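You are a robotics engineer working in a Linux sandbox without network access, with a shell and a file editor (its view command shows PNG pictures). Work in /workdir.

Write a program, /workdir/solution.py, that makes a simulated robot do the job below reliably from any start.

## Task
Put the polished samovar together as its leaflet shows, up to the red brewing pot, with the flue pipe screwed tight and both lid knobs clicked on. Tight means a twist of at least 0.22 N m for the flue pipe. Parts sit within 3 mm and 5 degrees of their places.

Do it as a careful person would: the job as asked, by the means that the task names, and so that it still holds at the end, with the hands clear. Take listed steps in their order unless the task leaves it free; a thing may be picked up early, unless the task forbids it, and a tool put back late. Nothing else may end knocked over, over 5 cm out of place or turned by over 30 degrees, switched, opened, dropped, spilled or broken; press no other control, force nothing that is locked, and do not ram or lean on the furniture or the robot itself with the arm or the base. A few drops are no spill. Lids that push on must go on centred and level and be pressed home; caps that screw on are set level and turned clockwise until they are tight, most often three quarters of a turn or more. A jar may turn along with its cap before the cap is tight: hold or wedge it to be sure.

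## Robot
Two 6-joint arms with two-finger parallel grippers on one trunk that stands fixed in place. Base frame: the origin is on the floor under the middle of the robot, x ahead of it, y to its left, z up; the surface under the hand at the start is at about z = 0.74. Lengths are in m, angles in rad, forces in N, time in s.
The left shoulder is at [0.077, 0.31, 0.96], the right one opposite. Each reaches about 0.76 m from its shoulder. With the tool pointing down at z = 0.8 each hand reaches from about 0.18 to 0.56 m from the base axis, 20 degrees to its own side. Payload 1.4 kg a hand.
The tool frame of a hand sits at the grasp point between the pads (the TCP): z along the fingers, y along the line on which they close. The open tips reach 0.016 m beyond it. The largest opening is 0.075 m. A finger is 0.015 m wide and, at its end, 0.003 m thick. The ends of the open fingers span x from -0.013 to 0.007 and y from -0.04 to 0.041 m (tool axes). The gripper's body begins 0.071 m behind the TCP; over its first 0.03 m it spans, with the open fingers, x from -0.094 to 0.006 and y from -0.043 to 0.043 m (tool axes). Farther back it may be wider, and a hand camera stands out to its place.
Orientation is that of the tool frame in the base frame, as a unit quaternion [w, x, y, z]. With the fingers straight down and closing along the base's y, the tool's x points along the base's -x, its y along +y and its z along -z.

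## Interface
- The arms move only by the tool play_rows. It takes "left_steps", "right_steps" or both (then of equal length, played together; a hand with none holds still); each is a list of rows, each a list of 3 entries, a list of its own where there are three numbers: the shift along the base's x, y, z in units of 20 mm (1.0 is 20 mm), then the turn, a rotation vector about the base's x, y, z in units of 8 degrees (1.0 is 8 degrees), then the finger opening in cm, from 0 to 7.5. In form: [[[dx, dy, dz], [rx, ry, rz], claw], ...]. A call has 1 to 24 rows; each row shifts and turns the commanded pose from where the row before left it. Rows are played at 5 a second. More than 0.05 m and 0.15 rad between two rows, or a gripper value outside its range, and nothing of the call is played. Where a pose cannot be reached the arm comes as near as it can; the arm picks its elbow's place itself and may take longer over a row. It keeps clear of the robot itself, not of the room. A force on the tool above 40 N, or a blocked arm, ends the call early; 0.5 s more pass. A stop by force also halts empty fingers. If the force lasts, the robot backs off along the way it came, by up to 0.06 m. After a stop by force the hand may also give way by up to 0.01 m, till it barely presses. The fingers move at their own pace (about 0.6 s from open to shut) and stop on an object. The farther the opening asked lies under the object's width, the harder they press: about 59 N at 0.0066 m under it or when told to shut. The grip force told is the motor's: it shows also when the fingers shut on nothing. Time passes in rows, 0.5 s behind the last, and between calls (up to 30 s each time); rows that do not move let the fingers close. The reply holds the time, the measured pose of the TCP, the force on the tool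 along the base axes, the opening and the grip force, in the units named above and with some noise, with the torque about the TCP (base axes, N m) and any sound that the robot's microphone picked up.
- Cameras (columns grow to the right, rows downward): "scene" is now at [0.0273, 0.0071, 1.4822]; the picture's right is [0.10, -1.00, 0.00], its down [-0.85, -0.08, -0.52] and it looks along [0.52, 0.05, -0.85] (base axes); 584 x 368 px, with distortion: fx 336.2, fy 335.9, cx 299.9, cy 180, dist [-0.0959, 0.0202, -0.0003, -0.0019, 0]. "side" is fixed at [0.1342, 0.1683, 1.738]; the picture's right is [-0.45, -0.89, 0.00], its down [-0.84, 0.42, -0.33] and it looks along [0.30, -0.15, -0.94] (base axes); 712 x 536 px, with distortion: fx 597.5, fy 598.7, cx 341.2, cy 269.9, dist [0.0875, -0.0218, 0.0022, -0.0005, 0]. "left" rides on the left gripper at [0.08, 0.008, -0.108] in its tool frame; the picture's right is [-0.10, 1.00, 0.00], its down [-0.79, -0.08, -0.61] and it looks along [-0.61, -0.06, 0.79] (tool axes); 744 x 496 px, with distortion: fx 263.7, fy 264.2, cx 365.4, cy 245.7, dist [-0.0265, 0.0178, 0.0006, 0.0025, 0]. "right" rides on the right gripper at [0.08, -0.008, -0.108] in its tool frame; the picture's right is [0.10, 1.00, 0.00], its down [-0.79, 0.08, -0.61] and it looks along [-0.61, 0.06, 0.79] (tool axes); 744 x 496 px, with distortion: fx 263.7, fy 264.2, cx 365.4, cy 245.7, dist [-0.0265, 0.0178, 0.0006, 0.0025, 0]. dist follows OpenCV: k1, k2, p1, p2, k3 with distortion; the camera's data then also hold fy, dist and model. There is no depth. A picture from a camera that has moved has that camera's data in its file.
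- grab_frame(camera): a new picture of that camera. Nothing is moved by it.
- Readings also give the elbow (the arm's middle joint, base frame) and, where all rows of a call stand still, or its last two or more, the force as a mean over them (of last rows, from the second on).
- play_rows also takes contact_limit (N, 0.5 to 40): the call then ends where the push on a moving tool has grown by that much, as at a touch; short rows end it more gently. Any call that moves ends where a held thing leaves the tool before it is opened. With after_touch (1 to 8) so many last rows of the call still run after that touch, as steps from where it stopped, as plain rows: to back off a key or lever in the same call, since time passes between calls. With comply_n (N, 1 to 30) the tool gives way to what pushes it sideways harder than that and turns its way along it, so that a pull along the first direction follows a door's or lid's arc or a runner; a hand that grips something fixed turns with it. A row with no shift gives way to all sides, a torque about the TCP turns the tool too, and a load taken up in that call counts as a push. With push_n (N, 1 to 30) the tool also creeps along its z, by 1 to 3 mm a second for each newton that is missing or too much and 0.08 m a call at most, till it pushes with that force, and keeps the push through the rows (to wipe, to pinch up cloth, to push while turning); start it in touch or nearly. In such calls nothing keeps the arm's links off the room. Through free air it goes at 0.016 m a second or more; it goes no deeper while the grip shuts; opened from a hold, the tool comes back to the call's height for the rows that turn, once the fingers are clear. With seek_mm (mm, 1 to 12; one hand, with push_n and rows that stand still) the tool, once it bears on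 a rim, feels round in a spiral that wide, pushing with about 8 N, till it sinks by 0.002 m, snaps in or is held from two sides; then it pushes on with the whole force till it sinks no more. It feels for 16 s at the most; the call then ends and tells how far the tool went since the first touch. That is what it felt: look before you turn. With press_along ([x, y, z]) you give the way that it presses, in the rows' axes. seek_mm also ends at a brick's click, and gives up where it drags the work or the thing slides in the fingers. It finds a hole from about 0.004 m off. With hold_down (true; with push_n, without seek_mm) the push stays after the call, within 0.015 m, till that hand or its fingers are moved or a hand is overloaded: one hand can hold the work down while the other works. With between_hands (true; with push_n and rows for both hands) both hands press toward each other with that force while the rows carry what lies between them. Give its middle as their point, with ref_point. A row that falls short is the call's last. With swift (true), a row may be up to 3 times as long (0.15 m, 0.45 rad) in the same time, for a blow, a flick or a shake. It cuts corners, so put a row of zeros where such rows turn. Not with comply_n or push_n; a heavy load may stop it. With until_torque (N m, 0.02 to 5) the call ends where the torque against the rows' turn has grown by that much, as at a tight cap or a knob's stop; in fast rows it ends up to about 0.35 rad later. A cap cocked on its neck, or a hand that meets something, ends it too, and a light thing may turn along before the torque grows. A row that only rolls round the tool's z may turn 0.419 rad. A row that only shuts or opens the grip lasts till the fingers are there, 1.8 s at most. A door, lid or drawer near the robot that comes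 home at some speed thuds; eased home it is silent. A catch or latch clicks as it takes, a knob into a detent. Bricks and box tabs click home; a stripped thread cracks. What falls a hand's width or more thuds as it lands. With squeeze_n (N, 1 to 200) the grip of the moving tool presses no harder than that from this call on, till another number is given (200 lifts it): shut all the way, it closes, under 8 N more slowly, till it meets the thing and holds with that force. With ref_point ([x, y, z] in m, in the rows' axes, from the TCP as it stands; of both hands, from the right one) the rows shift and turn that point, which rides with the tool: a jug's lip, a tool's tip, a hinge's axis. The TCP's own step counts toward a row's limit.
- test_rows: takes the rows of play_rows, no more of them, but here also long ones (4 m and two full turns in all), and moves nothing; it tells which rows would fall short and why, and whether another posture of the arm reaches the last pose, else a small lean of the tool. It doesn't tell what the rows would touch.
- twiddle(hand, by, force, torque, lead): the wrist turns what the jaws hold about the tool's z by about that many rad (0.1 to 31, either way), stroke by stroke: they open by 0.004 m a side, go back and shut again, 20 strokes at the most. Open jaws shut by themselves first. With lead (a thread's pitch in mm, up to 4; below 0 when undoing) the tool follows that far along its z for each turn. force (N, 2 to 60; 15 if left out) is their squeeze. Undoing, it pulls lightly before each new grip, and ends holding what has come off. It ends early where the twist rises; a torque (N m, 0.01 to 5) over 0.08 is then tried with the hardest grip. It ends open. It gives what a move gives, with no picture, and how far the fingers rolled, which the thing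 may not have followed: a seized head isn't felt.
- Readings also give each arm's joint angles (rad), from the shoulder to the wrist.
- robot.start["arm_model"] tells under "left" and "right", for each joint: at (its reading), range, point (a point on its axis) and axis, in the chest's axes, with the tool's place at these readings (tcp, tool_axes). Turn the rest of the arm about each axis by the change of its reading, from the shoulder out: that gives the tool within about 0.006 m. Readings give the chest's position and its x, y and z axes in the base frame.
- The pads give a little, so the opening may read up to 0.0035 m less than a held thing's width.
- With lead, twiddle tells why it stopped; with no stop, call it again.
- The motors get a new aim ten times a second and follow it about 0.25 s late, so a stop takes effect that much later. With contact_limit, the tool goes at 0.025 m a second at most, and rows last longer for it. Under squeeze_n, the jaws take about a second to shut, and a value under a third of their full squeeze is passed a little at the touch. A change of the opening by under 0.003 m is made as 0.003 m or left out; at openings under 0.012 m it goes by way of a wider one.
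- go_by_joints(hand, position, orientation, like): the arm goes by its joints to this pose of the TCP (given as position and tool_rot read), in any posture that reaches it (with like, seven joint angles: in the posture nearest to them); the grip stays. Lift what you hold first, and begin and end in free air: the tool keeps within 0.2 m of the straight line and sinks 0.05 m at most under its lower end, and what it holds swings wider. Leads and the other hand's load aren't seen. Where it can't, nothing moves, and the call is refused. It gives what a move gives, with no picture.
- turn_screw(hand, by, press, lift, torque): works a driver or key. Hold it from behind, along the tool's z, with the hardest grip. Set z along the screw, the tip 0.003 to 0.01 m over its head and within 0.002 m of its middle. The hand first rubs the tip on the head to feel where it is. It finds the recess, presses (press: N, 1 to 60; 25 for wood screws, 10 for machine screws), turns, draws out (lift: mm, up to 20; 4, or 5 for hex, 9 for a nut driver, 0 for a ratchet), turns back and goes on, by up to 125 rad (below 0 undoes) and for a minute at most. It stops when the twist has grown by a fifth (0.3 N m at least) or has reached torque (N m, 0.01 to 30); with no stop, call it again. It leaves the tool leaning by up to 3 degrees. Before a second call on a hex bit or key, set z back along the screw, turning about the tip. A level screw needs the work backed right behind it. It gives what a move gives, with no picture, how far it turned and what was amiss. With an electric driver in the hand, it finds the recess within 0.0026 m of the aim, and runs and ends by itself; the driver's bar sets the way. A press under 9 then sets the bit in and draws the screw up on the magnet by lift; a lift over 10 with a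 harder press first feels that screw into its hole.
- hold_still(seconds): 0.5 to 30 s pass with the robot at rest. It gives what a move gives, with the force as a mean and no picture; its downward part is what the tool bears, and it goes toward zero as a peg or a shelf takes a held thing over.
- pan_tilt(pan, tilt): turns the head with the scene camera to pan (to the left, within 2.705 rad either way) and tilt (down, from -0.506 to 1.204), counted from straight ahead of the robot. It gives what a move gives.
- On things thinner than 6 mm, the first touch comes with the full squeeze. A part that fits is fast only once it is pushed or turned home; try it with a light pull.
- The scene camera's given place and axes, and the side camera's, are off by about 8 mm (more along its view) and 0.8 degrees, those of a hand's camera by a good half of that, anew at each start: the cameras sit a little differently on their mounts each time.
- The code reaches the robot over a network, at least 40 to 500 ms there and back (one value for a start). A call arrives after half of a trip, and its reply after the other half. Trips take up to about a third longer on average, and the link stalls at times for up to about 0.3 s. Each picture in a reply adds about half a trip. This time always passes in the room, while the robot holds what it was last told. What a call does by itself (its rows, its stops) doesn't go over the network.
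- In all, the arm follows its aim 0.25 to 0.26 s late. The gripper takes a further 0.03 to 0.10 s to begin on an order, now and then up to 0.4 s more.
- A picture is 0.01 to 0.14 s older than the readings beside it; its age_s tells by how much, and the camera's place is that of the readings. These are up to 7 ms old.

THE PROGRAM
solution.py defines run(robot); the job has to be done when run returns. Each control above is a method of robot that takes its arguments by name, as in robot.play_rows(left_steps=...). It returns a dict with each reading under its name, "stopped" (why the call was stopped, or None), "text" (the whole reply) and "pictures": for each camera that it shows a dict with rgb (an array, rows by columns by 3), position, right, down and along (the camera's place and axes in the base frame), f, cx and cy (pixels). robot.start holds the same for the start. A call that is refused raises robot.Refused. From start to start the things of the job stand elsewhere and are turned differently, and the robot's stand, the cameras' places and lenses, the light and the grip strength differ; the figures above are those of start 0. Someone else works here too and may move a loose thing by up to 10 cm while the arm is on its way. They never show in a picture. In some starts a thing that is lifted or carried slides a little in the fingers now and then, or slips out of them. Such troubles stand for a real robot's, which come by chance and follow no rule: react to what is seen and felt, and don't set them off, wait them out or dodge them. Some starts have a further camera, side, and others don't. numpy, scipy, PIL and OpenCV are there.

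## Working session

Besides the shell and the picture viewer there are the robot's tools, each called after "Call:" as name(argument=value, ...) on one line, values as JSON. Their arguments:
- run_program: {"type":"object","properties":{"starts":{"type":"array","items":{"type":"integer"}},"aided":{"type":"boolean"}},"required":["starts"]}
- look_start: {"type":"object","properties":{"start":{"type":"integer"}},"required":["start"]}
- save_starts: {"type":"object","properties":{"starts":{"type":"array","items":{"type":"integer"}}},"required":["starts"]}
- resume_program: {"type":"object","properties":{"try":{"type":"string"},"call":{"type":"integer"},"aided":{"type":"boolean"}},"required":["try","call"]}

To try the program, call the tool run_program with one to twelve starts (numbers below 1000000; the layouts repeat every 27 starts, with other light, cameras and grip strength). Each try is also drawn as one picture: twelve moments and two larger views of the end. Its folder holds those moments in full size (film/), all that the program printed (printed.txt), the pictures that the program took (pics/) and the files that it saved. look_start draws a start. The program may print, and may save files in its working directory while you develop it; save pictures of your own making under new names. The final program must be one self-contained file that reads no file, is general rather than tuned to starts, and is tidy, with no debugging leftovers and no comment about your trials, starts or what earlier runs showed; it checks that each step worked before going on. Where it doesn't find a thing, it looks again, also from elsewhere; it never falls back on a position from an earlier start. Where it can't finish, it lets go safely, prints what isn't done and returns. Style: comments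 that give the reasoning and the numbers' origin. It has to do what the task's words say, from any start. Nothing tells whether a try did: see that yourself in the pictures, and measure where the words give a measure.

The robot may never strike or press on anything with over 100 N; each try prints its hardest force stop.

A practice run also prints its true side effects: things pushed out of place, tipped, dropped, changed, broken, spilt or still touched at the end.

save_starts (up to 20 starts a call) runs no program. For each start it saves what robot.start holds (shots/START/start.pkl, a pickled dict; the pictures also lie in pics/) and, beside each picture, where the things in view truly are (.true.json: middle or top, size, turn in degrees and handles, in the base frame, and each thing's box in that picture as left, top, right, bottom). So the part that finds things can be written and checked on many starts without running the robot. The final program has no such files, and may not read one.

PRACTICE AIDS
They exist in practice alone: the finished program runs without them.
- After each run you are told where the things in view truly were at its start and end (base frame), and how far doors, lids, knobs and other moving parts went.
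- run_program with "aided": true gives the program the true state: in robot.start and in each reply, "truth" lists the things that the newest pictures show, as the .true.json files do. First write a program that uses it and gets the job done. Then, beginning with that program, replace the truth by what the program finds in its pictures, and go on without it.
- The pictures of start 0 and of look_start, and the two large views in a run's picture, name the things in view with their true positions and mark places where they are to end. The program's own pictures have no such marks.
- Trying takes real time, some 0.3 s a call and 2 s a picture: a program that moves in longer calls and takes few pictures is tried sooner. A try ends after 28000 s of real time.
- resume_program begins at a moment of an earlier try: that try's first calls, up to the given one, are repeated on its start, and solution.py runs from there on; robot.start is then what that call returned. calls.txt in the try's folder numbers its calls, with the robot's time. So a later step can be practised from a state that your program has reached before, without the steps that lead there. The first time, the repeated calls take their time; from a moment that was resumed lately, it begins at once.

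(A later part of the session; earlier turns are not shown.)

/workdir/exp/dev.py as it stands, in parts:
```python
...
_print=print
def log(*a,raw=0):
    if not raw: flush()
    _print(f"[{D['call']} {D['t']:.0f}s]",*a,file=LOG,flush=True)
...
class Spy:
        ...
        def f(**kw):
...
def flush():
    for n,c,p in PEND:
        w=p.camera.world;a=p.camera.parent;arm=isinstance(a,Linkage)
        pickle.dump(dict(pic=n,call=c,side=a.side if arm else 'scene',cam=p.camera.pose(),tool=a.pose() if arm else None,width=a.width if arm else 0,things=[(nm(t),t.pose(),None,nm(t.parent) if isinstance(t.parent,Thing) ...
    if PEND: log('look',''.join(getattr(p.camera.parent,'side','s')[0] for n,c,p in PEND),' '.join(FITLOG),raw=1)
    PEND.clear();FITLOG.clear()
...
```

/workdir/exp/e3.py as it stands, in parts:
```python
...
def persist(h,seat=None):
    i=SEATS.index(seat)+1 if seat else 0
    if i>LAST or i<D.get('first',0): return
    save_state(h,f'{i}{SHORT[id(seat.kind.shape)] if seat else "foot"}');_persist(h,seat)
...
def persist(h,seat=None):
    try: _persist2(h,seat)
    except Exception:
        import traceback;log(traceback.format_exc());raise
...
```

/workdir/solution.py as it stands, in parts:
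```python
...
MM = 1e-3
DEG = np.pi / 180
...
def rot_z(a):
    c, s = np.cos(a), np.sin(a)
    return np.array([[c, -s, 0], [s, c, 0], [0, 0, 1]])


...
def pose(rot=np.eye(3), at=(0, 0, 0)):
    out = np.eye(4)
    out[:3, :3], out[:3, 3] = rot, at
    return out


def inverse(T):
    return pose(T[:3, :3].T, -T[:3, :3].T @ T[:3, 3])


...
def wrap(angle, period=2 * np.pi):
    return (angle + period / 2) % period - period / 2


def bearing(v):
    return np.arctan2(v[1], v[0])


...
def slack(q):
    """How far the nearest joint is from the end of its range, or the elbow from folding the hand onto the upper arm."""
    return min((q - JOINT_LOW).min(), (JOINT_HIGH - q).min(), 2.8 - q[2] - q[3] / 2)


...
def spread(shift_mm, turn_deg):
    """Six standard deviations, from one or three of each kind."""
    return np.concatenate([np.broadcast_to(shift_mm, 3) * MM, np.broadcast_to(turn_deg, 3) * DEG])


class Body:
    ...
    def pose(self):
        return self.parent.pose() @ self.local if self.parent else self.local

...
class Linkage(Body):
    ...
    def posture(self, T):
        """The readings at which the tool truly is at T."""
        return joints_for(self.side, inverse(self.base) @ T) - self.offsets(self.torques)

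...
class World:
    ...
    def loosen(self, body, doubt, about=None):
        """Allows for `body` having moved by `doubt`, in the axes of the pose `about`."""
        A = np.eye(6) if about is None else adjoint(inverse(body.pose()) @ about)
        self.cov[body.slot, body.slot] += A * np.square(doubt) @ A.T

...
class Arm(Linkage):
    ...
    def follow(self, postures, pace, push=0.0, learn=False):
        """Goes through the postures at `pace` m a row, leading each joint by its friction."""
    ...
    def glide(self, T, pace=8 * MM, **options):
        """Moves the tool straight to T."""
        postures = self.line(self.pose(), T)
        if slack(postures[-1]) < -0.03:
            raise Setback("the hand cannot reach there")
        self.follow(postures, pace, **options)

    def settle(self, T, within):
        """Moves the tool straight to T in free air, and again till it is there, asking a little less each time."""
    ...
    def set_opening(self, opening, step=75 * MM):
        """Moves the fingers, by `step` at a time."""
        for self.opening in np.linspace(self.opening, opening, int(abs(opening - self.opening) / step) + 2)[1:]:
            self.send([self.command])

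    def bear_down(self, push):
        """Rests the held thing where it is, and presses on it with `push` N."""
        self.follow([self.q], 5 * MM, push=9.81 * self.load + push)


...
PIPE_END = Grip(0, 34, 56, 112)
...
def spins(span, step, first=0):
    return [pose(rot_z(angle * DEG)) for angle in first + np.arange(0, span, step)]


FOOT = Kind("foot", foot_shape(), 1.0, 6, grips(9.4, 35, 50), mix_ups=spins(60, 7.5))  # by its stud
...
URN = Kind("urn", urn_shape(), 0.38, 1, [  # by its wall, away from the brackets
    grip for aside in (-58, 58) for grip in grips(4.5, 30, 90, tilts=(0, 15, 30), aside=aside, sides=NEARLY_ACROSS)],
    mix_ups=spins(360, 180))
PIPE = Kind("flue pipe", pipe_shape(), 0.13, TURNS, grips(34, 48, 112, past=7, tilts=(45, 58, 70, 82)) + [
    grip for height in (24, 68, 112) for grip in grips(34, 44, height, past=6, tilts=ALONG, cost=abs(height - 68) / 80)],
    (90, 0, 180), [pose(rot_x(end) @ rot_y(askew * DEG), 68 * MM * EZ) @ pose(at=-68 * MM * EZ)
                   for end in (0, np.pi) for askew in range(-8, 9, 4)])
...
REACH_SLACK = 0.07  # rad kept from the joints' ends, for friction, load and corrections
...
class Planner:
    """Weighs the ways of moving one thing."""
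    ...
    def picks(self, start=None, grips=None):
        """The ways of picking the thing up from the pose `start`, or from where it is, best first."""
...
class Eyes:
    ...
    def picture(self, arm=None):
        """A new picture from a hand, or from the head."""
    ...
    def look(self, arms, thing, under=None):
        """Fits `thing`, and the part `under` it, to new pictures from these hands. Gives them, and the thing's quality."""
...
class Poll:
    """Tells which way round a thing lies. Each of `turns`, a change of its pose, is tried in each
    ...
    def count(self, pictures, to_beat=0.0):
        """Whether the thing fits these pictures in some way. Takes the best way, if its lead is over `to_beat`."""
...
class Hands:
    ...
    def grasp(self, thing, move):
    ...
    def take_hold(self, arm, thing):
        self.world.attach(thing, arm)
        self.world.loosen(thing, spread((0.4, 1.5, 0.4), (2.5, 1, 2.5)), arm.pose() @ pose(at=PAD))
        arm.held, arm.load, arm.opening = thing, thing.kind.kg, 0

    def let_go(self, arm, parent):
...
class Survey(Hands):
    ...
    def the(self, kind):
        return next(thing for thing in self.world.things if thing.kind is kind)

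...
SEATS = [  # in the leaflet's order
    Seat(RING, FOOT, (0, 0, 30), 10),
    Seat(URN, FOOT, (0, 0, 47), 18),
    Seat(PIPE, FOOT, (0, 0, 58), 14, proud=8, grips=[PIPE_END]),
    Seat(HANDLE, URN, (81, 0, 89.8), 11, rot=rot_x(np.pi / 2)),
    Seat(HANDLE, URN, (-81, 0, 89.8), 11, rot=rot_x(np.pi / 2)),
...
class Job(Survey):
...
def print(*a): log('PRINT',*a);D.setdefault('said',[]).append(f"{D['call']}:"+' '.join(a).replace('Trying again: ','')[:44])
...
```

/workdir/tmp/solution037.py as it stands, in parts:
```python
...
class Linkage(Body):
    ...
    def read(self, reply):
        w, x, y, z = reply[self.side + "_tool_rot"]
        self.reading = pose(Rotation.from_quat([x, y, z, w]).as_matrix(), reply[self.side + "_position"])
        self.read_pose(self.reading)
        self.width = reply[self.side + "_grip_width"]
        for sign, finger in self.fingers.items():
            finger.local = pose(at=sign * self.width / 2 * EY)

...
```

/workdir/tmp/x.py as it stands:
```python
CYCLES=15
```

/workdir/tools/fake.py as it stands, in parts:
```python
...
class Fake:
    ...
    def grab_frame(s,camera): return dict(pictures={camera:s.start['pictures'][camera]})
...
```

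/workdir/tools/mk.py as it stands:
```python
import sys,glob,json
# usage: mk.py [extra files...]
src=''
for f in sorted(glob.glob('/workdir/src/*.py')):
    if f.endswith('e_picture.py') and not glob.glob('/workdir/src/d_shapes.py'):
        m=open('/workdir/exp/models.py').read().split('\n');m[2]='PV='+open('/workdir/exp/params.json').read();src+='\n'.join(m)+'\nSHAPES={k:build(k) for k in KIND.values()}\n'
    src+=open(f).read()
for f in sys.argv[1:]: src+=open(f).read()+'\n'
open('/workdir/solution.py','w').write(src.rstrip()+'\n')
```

```bash
cd /workdir
cat > exp/e9.py <<'EOF'
# experiment: tighten and undo the pipe again and again
POLICIES={'now':lambda stiff,s,n:15+2*s if stiff else 7,'c7':lambda stiff,s,n:7+3*max(n-4,0) if stiff else 7}
def angles(h,arm):
    h.robot.grab_frame(camera='scene');h.robot.grab_frame(camera=arm.side);u={t['name']:t for t in D['truth']};f=u['samovar foot']
    return np.array([f['yaw'],u['samovar urn']['yaw']-f['yaw'],u['flue pipe']['yaw']-f['yaw'],1e3*f['centre'][0],1e3*f['centre'][1],bearing(arm.pose()[:,0])/DEG-u['flue pipe']['yaw']])
def run(robot):
    robot=Spy(robot);rng=np.random.default_rng(1)
    try:
        h=Job(robot)
        for seat in [None,*SEATS[:3]]: h.persist(seat)
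        foot,urn,pipe=h.the(FOOT),h.the(URN),h.the(PIPE)
        def rolled(T,angle):
            axis=pose(at=foot.pose()[:3,3]);return axis@pose(rot_z(angle))@inverse(axis)@T
        move=Planner(pipe).picks(grips=[PIPE_END])[0];arm=move.arm;h.grasp(pipe,move)
        def regrip(back_off):
            h.let_go(arm,foot);back=[arm.pose()]
            while slack(arm.posture(T:=rolled(back[-1],0.15)))>REACH_SLACK: back.append(T)
            back.append(rolled(back[-1],-back_off))
            arm.follow([arm.posture(T) for T in back],10*MM)
            h.world.loosen(foot,spread((5,5,0),0));h.world.loosen(urn,spread(0,(0,0,8)));Poll(foot,spins(97,6,first=-48)).count([h.eyes.picture(arm)])
            h.eyes.look(h.busy,pipe,urn)
            turn=bearing(back[-1][:,0])-bearing(arm.grip.tools[0][:,0])
            arm.settle(pose(rot_z(turn),np.r_[foot.pose()[:2,3],pipe.pose()[2,3]])@arm.grip.tools[0],within=1*MM)
            arm.set_opening(0);h.take_hold(arm,pipe)
        first=angles(h,arm)
        for n in range(CYCLES):
            name=list(POLICIES)[1 if n%3!=2 else 0]
            for push in(8,20,30,30):
                regrip(1.8);a0=angles(h,arm);T=arm.pose();tw=[]
                for step in(.07,.07,.2,.3,rng.uniform(.3,.6)):
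                    T=rolled(T,step);T[2,3]=arm.pose()[2,3];arm.glide(T,push=push);tw.append(arm.reply[arm.side+'_moment'][2])
                a=angles(h,arm);log('UNDO',push,wrap(a-a0,360),tw)
                if wrap(a-first,360)[2]>25: break
            else: log('STUCK');break
            regrip(rng.uniform(0,.5));a=angles(h,arm)
            T=arm.pose();stiff=strained=count=0;tw=[]
            while slack(arm.posture(T:=rolled(T,-0.07 if stiff else -0.3)))>REACH_SLACK:
                T[2,3]=arm.pose()[2,3];arm.glide(T,push=min(POLICIES[name](stiff,strained,count),25));twist=arm.reply[arm.side+'_moment'][2];tw.append(round(100*twist));twist-=.08
                stiff=4 if twist>.12 else max(stiff-1,0);strained+=twist>.27;count=count+1 if stiff else 0
                if twist>.38 or strained>5: break
            arm.bear_down(2);b=angles(h,arm)
            log('CYCLE',name,'change',wrap(b-a,360),'end %.0f'%wrap(b-first,360)[2],tw)
        flush()
    except Exception:
        import traceback;log(traceback.format_exc());_print(traceback.format_exc()[-100:])
    raise SystemExit if 0 else RuntimeError('experiment over')
EOF
printf "CYCLES=15\n" > tmp/x.py; python tools/mk.py exp/dev.py exp/e3.py exp/e9.py tmp/x.py; sed -i "s/raise SystemExit if 0 else RuntimeError/raise RuntimeError/" exp/e9.py solution.py; tail -3 solution.py
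```

```text
    raise RuntimeError('experiment over')

CYCLES=15
```

Call:
run_program(starts=[4,6,78,97,101,105,108,115,120,124], aided=true)

```text
start 4: the program crashed; ended at 1119 s after 841 calls; force stops 0; side effects: sv flue is still touched; picture: runs/041_start4/film.png
truly, at the start (base frame, m): samovar foot middle [0.453, -0.009, 0.776], turned -92.0 degrees; vent ring middle [0.312, -0.005, 0.752], turned 21.0 degrees; samovar urn middle [0.45, 0.284, 0.796], turned -156.0 degrees; tap key middle [0.555, 0.013, 0.767], turned -128.0 degrees; samovar handle middle [0.565, -0.223, 0.757], turned -93.0 degrees; samovar handle middle [0.562, -0.283, 0.757], turned -93.0 degrees; samovar lid middle [0.427, -0.156, 0.753], turned -80.0 degrees; samovar crown middle [0.295, -0.094, 0.754], turned 77.0 degrees; red brewing pot middle [0.268, -0.258, 0.769], turned 138.0 degrees; brewing pot lid middle [0.477, -0.323, 0.754], turned -145.0 degrees; flue pipe middle [0.442, 0.105, 0.757], turned 3.0 degrees; lid knob middle [0.281, 0.181, 0.749], turned -43.0 degrees; lid knob middle [0.606, -0.053, 0.749], turned -31.0 degrees; polishing holder middle [0.565, -0.222, 0.753], turned -93.0 degrees
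truly, at the end (base frame, m): samovar foot middle [0.337, 0.011, 0.776], turned -89.0 degrees; vent ring middle [0.337, 0.012, 0.782], turned 50.0 degrees; samovar urn middle [0.334, -0.016, 0.843], turned -8.0 degrees; tap key middle [0.555, 0.013, 0.767], turned -128.0 degrees; samovar handle middle [0.565, -0.223, 0.757], turned -93.0 degrees; samovar handle middle [0.562, -0.283, 0.757], turned -93.0 degrees; samovar lid middle [0.427, -0.156, 0.753], turned -80.0 degrees; samovar crown middle [0.295, -0.094, 0.754], turned 77.0 degrees; red brewing pot middle [0.268, -0.258, 0.769], turned 138.0 degrees; brewing pot lid middle [0.477, -0.323, 0.754], turned -145.0 degrees; flue pipe middle [0.337, 0.011, 0.866], turned 3.0 degrees; lid knob middle [0.281, 0.181, 0.749], turned -43.0 degrees; lid knob middle [0.606, -0.053, 0.749], turned -31.0 degrees; polishing holder middle [0.565, -0.222, 0.753], turned -93.0 degrees; samovar leaflet middle [0.772, -0.049, 0.873], turned -85.0 degrees
Traceback (most recent call last):
  File "solution.py", line 2786, in run
    raise RuntimeError('experiment over')
RuntimeError: experiment over

start 6: the program crashed; ended at 1527 s after 923 calls; force stops 0; side effects: sv flue is still touched; picture: runs/041_start6/film.png
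truly, at the start (base frame, m): samovar foot middle [0.448, 0.219, 0.776], turned 81.0 degrees; vent ring middle [0.587, 0.187, 0.752], turned -126.0 degrees; samovar urn middle [0.439, 0.539, 0.796], turned -174.0 degrees; tap key middle [0.563, -0.18, 0.767], turned -175.0 degrees; samovar handle middle [0.59, -0.017, 0.757], turned -91.0 degrees; samovar handle middle [0.589, -0.077, 0.757], turned -91.0 degrees; samovar lid middle [0.467, 0.064, 0.753], turned -92.0 degrees; samovar crown middle [0.346, -0.002, 0.754], turned 85.0 degrees; red brewing pot middle [0.442, -0.123, 0.769], turned -120.0 degrees; brewing pot lid middle [0.694, -0.109, 0.754], turned -134.0 degrees; flue pipe middle [0.611, 0.367, 0.757], turned -140.0 degrees; lid knob middle [0.374, 0.099, 0.749], turned -141.0 degrees; lid knob middle [0.437, 0.325, 0.749], turned 109.0 degrees; large gear middle [0.365, 0.805, 0.764], turned -90.0 degrees; gear cover middle [0.475, 0.77, 0.754], turned -90.0 degrees
truly, at the end (base frame, m): samovar foot middle [0.33, 0.023, 0.776], turned 89.0 degrees; vent ring middle [0.331, 0.022, 0.782], turned -86.0 degrees; samovar urn middle [0.344, -0.004, 0.843], turned 25.0 degrees; tap key middle [0.563, -0.18, 0.767], turned -175.0 degrees; samovar handle middle [0.59, -0.017, 0.757], turned -91.0 degrees; samovar handle middle [0.589, -0.077, 0.757], turned -91.0 degrees; samovar lid middle [0.346, 0.381, 0.753], turned -60.0 degrees; samovar crown middle [0.33, -0.198, 0.754], turned 55.0 degrees; red brewing pot middle [0.442, -0.123, 0.769], turned -120.0 degrees; brewing pot lid middle [0.694, -0.109, 0.754], turned -134.0 degrees; flue pipe middle [0.33, 0.023, 0.866], turned 132.0 degrees; lid knob middle [0.332, 0.163, 0.749], turned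 -141.0 degrees; lid knob middle [0.437, 0.325, 0.749], turned 109.0 degrees; polishing holder middle [0.59, -0.016, 0.753], turned -91.0 degrees
Traceback (most recent call last):
  File "solution.py", line 2786, in run
    raise RuntimeError('experiment over')
RuntimeError: experiment over

start 78: the program crashed; ended at 1690 s after 1077 calls; force stops 0; side effects: sv flue is still touched; picture: runs/041_start78/film.png
truly, at the start (base frame, m): samovar foot middle [0.476, 0.137, 0.776], turned 166.0 degrees; vent ring middle [0.225, 0.222, 0.752], turned 150.0 degrees; samovar urn middle [0.456, 0.342, 0.796], turned -97.0 degrees; tap key middle [0.442, -0.271, 0.767], turned -178.0 degrees; samovar handle middle [0.511, -0.165, 0.757], turned -93.0 degrees; samovar handle middle [0.509, -0.225, 0.757], turned -93.0 degrees; samovar lid middle [0.393, -0.067, 0.753], turned -87.0 degrees; samovar crown middle [0.24, 0.074, 0.754], turned -60.0 degrees; red brewing pot middle [0.25, -0.17, 0.769], turned 100.0 degrees; brewing pot lid middle [0.386, -0.234, 0.754], turned -174.0 degrees; flue pipe middle [0.308, 0.373, 0.757], turned -94.0 degrees; lid knob middle [0.34, -0.159, 0.749], turned -80.0 degrees; lid knob middle [0.369, 0.152, 0.749], turned -93.0 degrees; polishing holder middle [0.511, -0.164, 0.753], turned -93.0 degrees; samovar leaflet middle [0.675, 0.131, 0.873], turned -92.0 degrees
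truly, at the end (base frame, m): samovar foot middle [0.363, 0.059, 0.776], turned 126.0 degrees; vent ring middle [0.364, 0.059, 0.782], turned 109.0 degrees; samovar urn middle [0.348, 0.035, 0.843], turned -33.0 degrees; tap key middle [0.442, -0.271, 0.767], turned -178.0 degrees; samovar handle middle [0.511, -0.165, 0.757], turned -93.0 degrees; samovar handle middle [0.509, -0.225, 0.757], turned -93.0 degrees; samovar lid middle [0.368, 0.24, 0.753], turned -89.0 degrees; samovar crown middle [0.405, 0.48, 0.754], turned 60.0 degrees; red brewing pot middle [0.25, -0.17, 0.769], turned 100.0 degrees; brewing pot lid middle [0.386, -0.234, 0.754], turned -174.0 degrees; flue pipe middle [0.363, 0.059, 0.866], turned 131.0 degrees; lid knob middle [0.34, -0.159, 0.749], turned -80.0 degrees; lid knob middle [0.331, -0.086, 0.749], turned -95.0 degrees; polishing holder middle [0.511, -0.164, 0.753], turned -93.0 degrees; samovar leaflet middle [0.675, 0.131, 0.873], turned -92.0 degrees
Traceback (most recent call last):
  File "solution.py", line 2786, in run
    raise RuntimeError('experiment over')
RuntimeError: experiment over

start 97: the program crashed; ended at 852 s after 577 calls; force stops 0; side effects: sv flue is still touched; picture: runs/041_start97/film.png
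truly, at the start (base frame, m): samovar foot middle [0.449, 0.169, 0.776], turned 51.0 degrees; vent ring middle [0.284, 0.232, 0.752], turned -32.0 degrees; samovar urn middle [0.453, 0.482, 0.796], turned -151.0 degrees; tap key middle [0.532, -0.246, 0.767], turned 180.0 degrees; samovar handle middle [0.555, -0.069, 0.757], turned -90.0 degrees; samovar handle middle [0.555, -0.129, 0.757], turned -90.0 degrees; samovar lid middle [0.435, -0.06, 0.753], turned -90.0 degrees; samovar crown middle [0.29, 0.004, 0.754], turned 148.0 degrees; red brewing pot middle [0.329, -0.202, 0.769], turned 174.0 degrees; brewing pot lid middle [0.477, -0.192, 0.754], turned 21.0 degrees; flue pipe middle [0.602, 0.075, 0.757], turned 90.0 degrees; lid knob middle [0.304, 0.163, 0.749], turned 169.0 degrees; lid knob middle [0.582, 0.181, 0.749], turned 170.0 degrees; polishing holder middle [0.555, -0.068, 0.753], turned -90.0 degrees
truly, at the end (base frame, m): samovar foot middle [0.333, 0.035, 0.776], turned 45.0 degrees; vent ring middle [0.333, 0.035, 0.782], turned -93.0 degrees; samovar urn middle [0.332, 0.007, 0.843], turned 1.0 degrees; tap key middle [0.532, -0.246, 0.767], turned 180.0 degrees; samovar handle middle [0.555, -0.069, 0.757], turned -90.0 degrees; samovar handle middle [0.555, -0.129, 0.757], turned -90.0 degrees; samovar lid middle [0.384, 0.272, 0.753], turned -90.0 degrees; samovar crown middle [0.309, 0.507, 0.754], turned -122.0 degrees; red brewing pot middle [0.329, -0.202, 0.769], turned 174.0 degrees; brewing pot lid middle [0.477, -0.192, 0.754], turned 21.0 degrees; flue pipe middle [0.333, 0.035, 0.866], turned 130.0 degrees; lid knob middle [0.304, 0.163, 0.749], turned 169.0 degrees; lid knob middle [0.582, 0.181, 0.749], turned 170.0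 degrees; polishing holder middle [0.555, -0.068, 0.753], turned -90.0 degrees; samovar leaflet middle [0.776, 0.081, 0.873], turned -95.0 degrees
Traceback (most recent call last):
  File "solution.py", line 2786, in run
    raise RuntimeError('experiment over')
RuntimeError: experiment over

start 101: the program crashed; ended at 1483 s after 996 calls; force stops 0; side effects: sv flue is still touched; picture: runs/041_start101/film.png
truly, at the start (base frame, m): samovar foot middle [0.49, 0.128, 0.776], turned -88.0 degrees; vent ring middle [0.337, 0.392, 0.752], turned 68.0 degrees; samovar urn middle [0.494, 0.456, 0.796], turned -78.0 degrees; tap key middle [0.522, 0.227, 0.767], turned -152.0 degrees; samovar handle middle [0.61, -0.041, 0.757], turned -84.0 degrees; samovar handle middle [0.616, -0.101, 0.757], turned -84.0 degrees; samovar lid middle [0.49, -0.015, 0.753], turned -90.0 degrees; samovar crown middle [0.361, -0.003, 0.754], turned -120.0 degrees; red brewing pot middle [0.441, -0.165, 0.769], turned 49.0 degrees; brewing pot lid middle [0.604, -0.23, 0.754], turned -96.0 degrees; flue pipe middle [0.667, 0.289, 0.757], turned 166.0 degrees; lid knob middle [0.361, 0.311, 0.749], turned -6.0 degrees; lid knob middle [0.346, 0.173, 0.749], turned -7.0 degrees
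truly, at the end (base frame, m): samovar foot middle [0.346, 0.042, 0.776], turned -111.0 degrees; vent ring middle [0.346, 0.042, 0.782], turned 8.0 degrees; samovar urn middle [0.327, 0.019, 0.843], turned -39.0 degrees; tap key middle [0.522, 0.227, 0.767], turned -152.0 degrees; samovar handle middle [0.61, -0.041, 0.757], turned -84.0 degrees; samovar handle middle [0.616, -0.101, 0.757], turned -84.0 degrees; samovar lid middle [0.49, -0.015, 0.753], turned -90.0 degrees; samovar crown middle [0.322, 0.518, 0.754], turned -60.0 degrees; red brewing pot middle [0.441, -0.165, 0.769], turned 49.0 degrees; brewing pot lid middle [0.604, -0.23, 0.754], turned -96.0 degrees; flue pipe middle [0.346, 0.042, 0.866], turned 143.0 degrees; lid knob middle [0.361, 0.311, 0.749], turned -6.0 degrees; lid knob middle [0.346, 0.173, 0.749], turned -7.0 degrees; polishing holder middle [0.609, -0.041, 0.753], turned -84.0 degrees
Traceback (most recent call last):
  File "solution.py", line 2786, in run
    raise RuntimeError('experiment over')
RuntimeError: experiment over

start 105: the program crashed; ended at 1360 s after 1051 calls; force stops 0; side effects: sv flue is still touched; picture: runs/041_start105/film.png
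truly, at the start (base frame, m): samovar foot middle [0.476, 0.137, 0.776], turned 166.0 degrees; vent ring middle [0.225, 0.222, 0.752], turned 150.0 degrees; samovar urn middle [0.456, 0.342, 0.796], turned -97.0 degrees; tap key middle [0.442, -0.271, 0.767], turned -178.0 degrees; samovar handle middle [0.511, -0.165, 0.757], turned -93.0 degrees; samovar handle middle [0.509, -0.225, 0.757], turned -93.0 degrees; samovar lid middle [0.393, -0.067, 0.753], turned -87.0 degrees; samovar crown middle [0.24, 0.074, 0.754], turned -60.0 degrees; red brewing pot middle [0.25, -0.17, 0.769], turned 100.0 degrees; brewing pot lid middle [0.386, -0.234, 0.754], turned -174.0 degrees; flue pipe middle [0.308, 0.373, 0.757], turned -94.0 degrees; lid knob middle [0.34, -0.159, 0.749], turned -80.0 degrees; lid knob middle [0.369, 0.152, 0.749], turned -93.0 degrees; polishing holder middle [0.511, -0.164, 0.753], turned -93.0 degrees; samovar leaflet middle [0.675, 0.131, 0.873], turned -92.0 degrees
truly, at the end (base frame, m): samovar foot middle [0.341, 0.061, 0.776], turned 135.0 degrees; samovar urn middle [0.324, 0.038, 0.843], turned -36.0 degrees; tap key middle [0.442, -0.271, 0.767], turned -178.0 degrees; samovar handle middle [0.511, -0.165, 0.757], turned -93.0 degrees; samovar handle middle [0.509, -0.225, 0.757], turned -93.0 degrees; samovar lid middle [0.393, -0.067, 0.753], turned -87.0 degrees; samovar crown middle [0.368, 0.241, 0.754], turned -60.0 degrees; red brewing pot middle [0.25, -0.17, 0.769], turned 100.0 degrees; brewing pot lid middle [0.386, -0.234, 0.754], turned -174.0 degrees; flue pipe middle [0.341, 0.061, 0.866], turned 119.0 degrees; lid knob middle [0.34, -0.159, 0.749], turned -80.0 degrees; lid knob middle [0.361, 0.503, 0.749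], turned -33.0 degrees; polishing holder middle [0.511, -0.164, 0.753], turned -93.0 degrees; samovar leaflet middle [0.675, 0.131, 0.873], turned -92.0 degrees
Traceback (most recent call last):
  File "solution.py", line 2786, in run
    raise RuntimeError('experiment over')
RuntimeError: experiment over

start 108: the program crashed; ended at 1565 s after 1026 calls; force stops 0; side effects: sv flue is still touched; picture: runs/041_start108/film.png
truly, at the start (base frame, m): samovar foot middle [0.468, 0.079, 0.776], turned -87.0 degrees; vent ring middle [0.314, 0.321, 0.752], turned -174.0 degrees; samovar urn middle [0.468, 0.327, 0.796], turned 89.0 degrees; tap key middle [0.534, -0.236, 0.767], turned -174.0 degrees; samovar handle middle [0.614, -0.128, 0.757], turned -82.0 degrees; samovar handle middle [0.622, -0.187, 0.757], turned -82.0 degrees; samovar lid middle [0.477, -0.068, 0.753], turned -88.0 degrees; samovar crown middle [0.341, 0.108, 0.754], turned 119.0 degrees; red brewing pot middle [0.349, -0.198, 0.769], turned -78.0 degrees; brewing pot lid middle [0.443, -0.225, 0.754], turned -106.0 degrees; flue pipe middle [0.618, 0.058, 0.757], turned -62.0 degrees; lid knob middle [0.603, 0.169, 0.749], turned 15.0 degrees; lid knob middle [0.476, 0.206, 0.749], turned -122.0 degrees; polishing holder middle [0.614, -0.127, 0.753], turned -82.0 degrees
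truly, at the end (base frame, m): samovar foot middle [0.349, 0.031, 0.776], turned -104.0 degrees; vent ring middle [0.349, 0.031, 0.782], turned -68.0 degrees; samovar urn middle [0.329, 0.009, 0.843], turned -43.0 degrees; tap key middle [0.534, -0.236, 0.767], turned -174.0 degrees; samovar handle middle [0.614, -0.128, 0.757], turned -82.0 degrees; samovar handle middle [0.622, -0.187, 0.757], turned -82.0 degrees; samovar lid middle [0.477, -0.068, 0.753], turned -88.0 degrees; samovar crown middle [0.342, 0.182, 0.754], turned 120.0 degrees; red brewing pot middle [0.349, -0.198, 0.769], turned -78.0 degrees; brewing pot lid middle [0.443, -0.225, 0.754], turned -106.0 degrees; flue pipe middle [0.349, 0.031, 0.866], turned -135.0 degrees; lid knob middle [0.603, 0.169, 0.749], turned 15.0 degrees; lid knob middle [0.476, 0.206, 0.749], turned -122.0 degrees; polishing holder middle [0.614, -0.127, 0.753], turned -82.0 degrees
Traceback (most recent call last):
  File "solution.py", line 2786, in run
    raise RuntimeError('experiment over')
RuntimeError: experiment over

start 115: the program crashed; ended at 1070 s after 731 calls; force stops 0; side effects: sv flue is still touched; sv urn is still touched; picture: runs/041_start115/film.png
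truly, at the start (base frame, m): samovar foot middle [0.498, 0.124, 0.776], turned 86.0 degrees; vent ring middle [0.583, 0.382, 0.752], turned 4.0 degrees; samovar urn middle [0.424, 0.389, 0.796], turned -9.0 degrees; tap key middle [0.296, 0.202, 0.767], turned 127.0 degrees; samovar handle middle [0.579, -0.059, 0.757], turned -92.0 degrees; samovar handle middle [0.577, -0.119, 0.757], turned -92.0 degrees; samovar lid middle [0.44, -0.015, 0.753], turned -90.0 degrees; samovar crown middle [0.321, 0.029, 0.754], turned -126.0 degrees; red brewing pot middle [0.394, -0.137, 0.769], turned 0.0 degrees; brewing pot lid middle [0.283, -0.228, 0.754], turned 140.0 degrees; flue pipe middle [0.61, 0.29, 0.757], turned 74.0 degrees; lid knob middle [0.359, 0.115, 0.749], turned 24.0 degrees; lid knob middle [0.323, -0.044, 0.749], turned -18.0 degrees; polishing holder middle [0.579, -0.059, 0.753], turned -92.0 degrees
truly, at the end (base frame, m): samovar foot middle [0.336, 0.076, 0.776], turned 117.0 degrees; vent ring middle [0.335, 0.076, 0.782], turned -67.0 degrees; samovar urn middle [0.339, 0.047, 0.843], turned 10.0 degrees; tap key middle [0.296, 0.202, 0.767], turned 127.0 degrees; samovar handle middle [0.579, -0.059, 0.757], turned -92.0 degrees; samovar handle middle [0.577, -0.119, 0.757], turned -92.0 degrees; samovar lid middle [0.303, 0.314, 0.753], turned -180.0 degrees; samovar crown middle [0.288, 0.528, 0.754], turned -36.0 degrees; red brewing pot middle [0.394, -0.137, 0.769], turned 0.0 degrees; brewing pot lid middle [0.283, -0.228, 0.754], turned 140.0 degrees; flue pipe middle [0.336, 0.076, 0.866], turned -30.0 degrees; lid knob middle [0.38, 0.218, 0.749], turned 54.0 degrees; lid knob middle [0.323, -0.044, 0.749], turned -18.0 degrees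; polishing holder middle [0.579, -0.059, 0.753], turned -92.0 degrees
Traceback (most recent call last):
  File "solution.py", line 2786, in run
    raise RuntimeError('experiment over')
RuntimeError: experiment over

start 120: the program crashed; ended at 283 s after 119 calls; force stops 0; side effects: sv crown on the floor; picture: runs/041_start120/film.png
truly, at the start (base frame, m): samovar foot middle [0.486, 0.072, 0.776], turned -177.0 degrees; vent ring middle [0.336, 0.263, 0.752], turned -146.0 degrees; samovar urn middle [0.561, 0.271, 0.796], turned -111.0 degrees; tap key middle [0.621, -0.154, 0.767], turned -3.0 degrees; samovar handle middle [0.542, -0.291, 0.757], turned -87.0 degrees; samovar handle middle [0.545, -0.351, 0.757], turned -87.0 degrees; samovar lid middle [0.478, -0.094, 0.753], turned -115.0 degrees; samovar crown middle [0.347, -0.045, 0.754], turned -80.0 degrees; red brewing pot middle [0.343, -0.188, 0.769], turned -86.0 degrees; brewing pot lid middle [0.606, -0.087, 0.754], turned -145.0 degrees; flue pipe middle [0.601, 0.066, 0.757], turned 83.0 degrees; lid knob middle [0.297, 0.14, 0.749], turned -160.0 degrees; lid knob middle [0.337, 0.195, 0.749], turned 99.0 degrees; polishing holder middle [0.542, -0.29, 0.753], turned -87.0 degrees
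truly, at the end (base frame, m): samovar foot middle [0.486, 0.072, 0.776], turned -177.0 degrees; vent ring middle [0.336, 0.263, 0.752], turned -146.0 degrees; samovar urn middle [0.561, 0.271, 0.796], turned -111.0 degrees; tap key middle [0.621, -0.154, 0.767], turned -3.0 degrees; samovar handle middle [0.542, -0.291, 0.757], turned -87.0 degrees; samovar handle middle [0.545, -0.351, 0.757], turned -87.0 degrees; samovar lid middle [0.478, -0.094, 0.753], turned -115.0 degrees; samovar crown middle [0.693, -0.422, 0.027], turned -58.0 degrees; red brewing pot middle [0.343, -0.188, 0.769], turned -86.0 degrees; brewing pot lid middle [0.606, -0.087, 0.754], turned -145.0 degrees; flue pipe middle [0.601, 0.066, 0.757], turned 83.0 degrees; lid knob middle [0.297, 0.14, 0.749], turned -160.0 degrees; lid knob middle [0.337, 0.195, 0.749], turned 99.0 degrees; paddle beater middle [0.605, 0.5, 0.809], turned -90.0 degrees; beater holder middle [0.605, 0.54, 0.792], turned -90.0 degrees; paddle beater middle [0.605, 0.58, 0.809], turned -90.0 degrees
in find_all
    raise Stuck(f"{thing} cannot be found")
<run_path>.Stuck: the crown cannot be found

Traceback (most recent call last):
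  File "solution.py", line 2786, in run
    raise RuntimeError('experiment over')
RuntimeError: experiment over

start 124: the program crashed; ended at 1392 s after 1059 calls; force stops 0; side effects: sv flue is still touched; picture: runs/041_start124/film.png
truly, at the start (base frame, m): samovar foot middle [0.449, 0.169, 0.776], turned 51.0 degrees; vent ring middle [0.284, 0.232, 0.752], turned -32.0 degrees; samovar urn middle [0.453, 0.482, 0.796], turned -151.0 degrees; tap key middle [0.532, -0.246, 0.767], turned 180.0 degrees; samovar handle middle [0.555, -0.069, 0.757], turned -90.0 degrees; samovar handle middle [0.555, -0.129, 0.757], turned -90.0 degrees; samovar lid middle [0.435, -0.06, 0.753], turned -90.0 degrees; samovar crown middle [0.29, 0.004, 0.754], turned 148.0 degrees; red brewing pot middle [0.329, -0.202, 0.769], turned 174.0 degrees; brewing pot lid middle [0.477, -0.192, 0.754], turned 21.0 degrees; flue pipe middle [0.602, 0.075, 0.757], turned 90.0 degrees; lid knob middle [0.304, 0.163, 0.749], turned 169.0 degrees; lid knob middle [0.582, 0.181, 0.749], turned 170.0 degrees; polishing holder middle [0.555, -0.068, 0.753], turned -90.0 degrees
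truly, at the end (base frame, m): samovar foot middle [0.346, 0.012, 0.776], turned 47.0 degrees; vent ring middle [0.345, 0.013, 0.782], turned -108.0 degrees; samovar urn middle [0.344, -0.016, 0.843], turned -1.0 degrees; tap key middle [0.532, -0.246, 0.767], turned 180.0 degrees; samovar handle middle [0.555, -0.069, 0.757], turned -90.0 degrees; samovar handle middle [0.555, -0.129, 0.757], turned -90.0 degrees; samovar lid middle [0.301, 0.519, 0.753], turned 31.0 degrees; samovar crown middle [0.381, 0.304, 0.754], turned -152.0 degrees; red brewing pot middle [0.416, -0.2, 0.769], turned 172.0 degrees; brewing pot lid middle [0.477, -0.192, 0.754], turned 21.0 degrees; flue pipe middle [0.346, 0.012, 0.866], turned 64.0 degrees; lid knob middle [0.304, 0.163, 0.749], turned 169.0 degrees; lid knob middle [0.582, 0.181, 0.749], turned 170.0 degrees; polishing holder middle [0.555, -0.068, 0.753], turned -90.0 degrees; samovar leaflet middle [0.776, 0.081, 0.873], turned -95.0 degrees
Traceback (most recent call last):
  File "solution.py", line 2786, in run
    raise RuntimeError('experiment over')
RuntimeError: experiment over
```

```bash
cd /workdir && cp tmp/solution037.py solution.py; cat > tools/cycles.py <<'EOF'
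import re,sys,glob,numpy as np,collections
R=collections.defaultdict(list)
for d in sorted(glob.glob(f'/workdir/runs/{int(sys.argv[1]):03d}_start*'),key=lambda d:int(d.split('start')[1])):
    L=open(d+'/log.txt').read();s=d.split('start')[1];n=0
    for m in re.finditer(r'CYCLE (\S+) change \[(.*?)\] end (\S+) (\[.*\])',L):
        c=np.array(m[2].split(),float);R[m[1]].append((s,c,float(m[3]),eval(m[4])));n+=1
    print(s,n,'STUCK'*('STUCK' in L),'TB'*('Traceback' in L),end='; ')
print()
for k,v in R.items():
    C=np.array([x[1] for x in v]);print(k,len(v),'urn>3:',(abs(C[:,1])>3).sum(),'slip>10:',(abs(C[:,5])>10).sum(),'foot turned>5:',(abs(C[:,0])>5).sum(),'drift>4:',(np.hypot(C[:,3],C[:,4])>4).sum(),'last twist',np.percentile([x[3][-1] for x in v],[0,10,50,90,100]))
    for s,c,e,t in v:
        if abs(c[1])>3 or abs(c[0])>12 or len(sys.argv)>2 and abs(c[5])>10: print('  ',s,c.round().astype(int).tolist(),int(e),*t)
EOF
python tools/cycles.py $(ls runs | tail -1 | cut -c1-3) all
```

```text
4 10 STUCK ; 6 9 STUCK ; 78 15  ; 97 1 STUCK ; 101 15  ; 105 15  ; 108 15  ; 115 4 STUCK ; 120 0  TB; 124 15  ; 
c7 67 urn>3: 5 slip>10: 18 foot turned>5: 2 drift>4: 1 last twist [47.  48.  54.  64.8 69. ]
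   4 [-1, -1, -68, -1, 0, -13] -6 8 8 8 11 54
   4 [-26, 18, -74, 1, -11, -46] -17 6 9 24 32 4 11 9 7 8 10 9 37 35 49
   78 [0, 0, -60, 0, 0, -12] -1 1 2 24 38 35 26 32 44 58
   78 [0, 0, -165, 0, 0, -12] 1 10 4 7 7 10 8 8 11 18 25 25 59
   97 [-4, 17, -92, -2, -2, -29] -23 7 9 6 9 9 9 21 31 54
   101 [0, 0, -38, 0, 0, -16] -2 8 37 46 37 19 18 45 55
   101 [1, -2, -153, 0, -1, -15] -2 5 4 3 5 7 5 8 14 42 28 5 27 55
   101 [0, 0, -62, 0, 0, -14] -2 13 9 22 26 38 26 6 32 43 53
   101 [0, 0, -67, 0, 0, -14] -7 9 6 17 17 66
   105 [-4, 11, -63, -2, 2, -28] -1 8 6 12 7 23 33 43 56
   105 [0, -1, -43, 0, 0, -16] -1 9 26 34 37 44 34 11 27 52
   105 [0, 0, -38, 0, 0, -14] 2 7 21 26 43 26 5 51
   105 [0, 0, -69, 0, 0, -13] -1 6 5 9 34 29 13 35 47
   108 [0, 0, -59, 0, 0, -13] 0 6 7 21 31 42 33 9 46 52
   115 [-4, 4, -55, 0, 3, -24] -1 6 5 12 19 48
   115 [1, -2, -143, 0, 2, 21] -16 6 11 12 7 10 9 34 48
   124 [0, 0, -44, 0, 0, -16] -1 10 17 44 26 25 53
   124 [-10, 15, -65, 3, 2, -11] 0 2 8 11 9 32 51
now 32 urn>3: 1 slip>10: 11 foot turned>5: 1 drift>4: 0 last twist [47.  48.2 58.5 69.5 82. ]
   4 [0, 0, -59, 0, 0, -13] -3 6 6 23 28 17 12 31 45 60
   6 [1, -3, -71, 1, 1, 17] -11 4 8 22 57
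   78 [-1, 1, -62, 0, 0, -17] 0 5 4 21 27 38 41 38 23 12 43 58
   78 [0, 0, -36, 0, 0, -15] 3 8 27 39 36 18 17 47
   101 [0, 0, -57, 0, 0, -14] 0 9 11 26 30 23 4 25 39 63
   101 [-6, 7, -64, 0, 0, -58] -2 4 8 20 28 11 7 10 11 7 18 22 2 52
   101 [0, 0, -51, 0, 0, -16] -4 8 20 17 29 34 41 31 0 19 42 59
   105 [0, -1, -57, 0, 0, -15] 0 12 4 22 38 31 24 19 39 50
   105 [0, 0, -44, 0, 0, -15] -1 8 27 27 37 38 12 17 39 48
   124 [0, 0, -55, 0, 0, -13] 0 6 9 30 35 23 22 46 58
   124 [1, -2, -84, -1, -1, 21] -28 9 9 23 25 33 44 82
```

```bash
cd /workdir && ls && wc -l src/*.py solution.py && cmp solution.py tmp/solution037.py; ls runs | tail -30
```

```text
exp
pics
runs
shots
solution.py
src
start0
sub.py
tmp
tools
   122 src/a_math.py
   216 src/b_solid.py
   108 src/c_arm.py
   107 src/d_shapes.py
   203 src/e_picture.py
   290 src/f_world.py
   143 src/g_motion.py
   167 src/h_parts.py
   255 src/i_space.py
   166 src/j_a_search.py
   158 src/j_eyes.py
   224 src/k_work.py
    85 src/l_survey.py
   363 src/m_job.py
  2605 solution.py
  5212 total
034_start114
034_start115
034_start116
035_start109
036_start109
037_start117
037_start118
037_start119
037_start120
037_start121
037_start122
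037_start123
037_start124
037_start125
037_start126
037_start127
037_start128
038_start105
039_start105
040_start105
041_start101
041_start105
041_start108
041_start115
041_start120
041_start124
041_start4
041_start6
041_start78
041_start97
```

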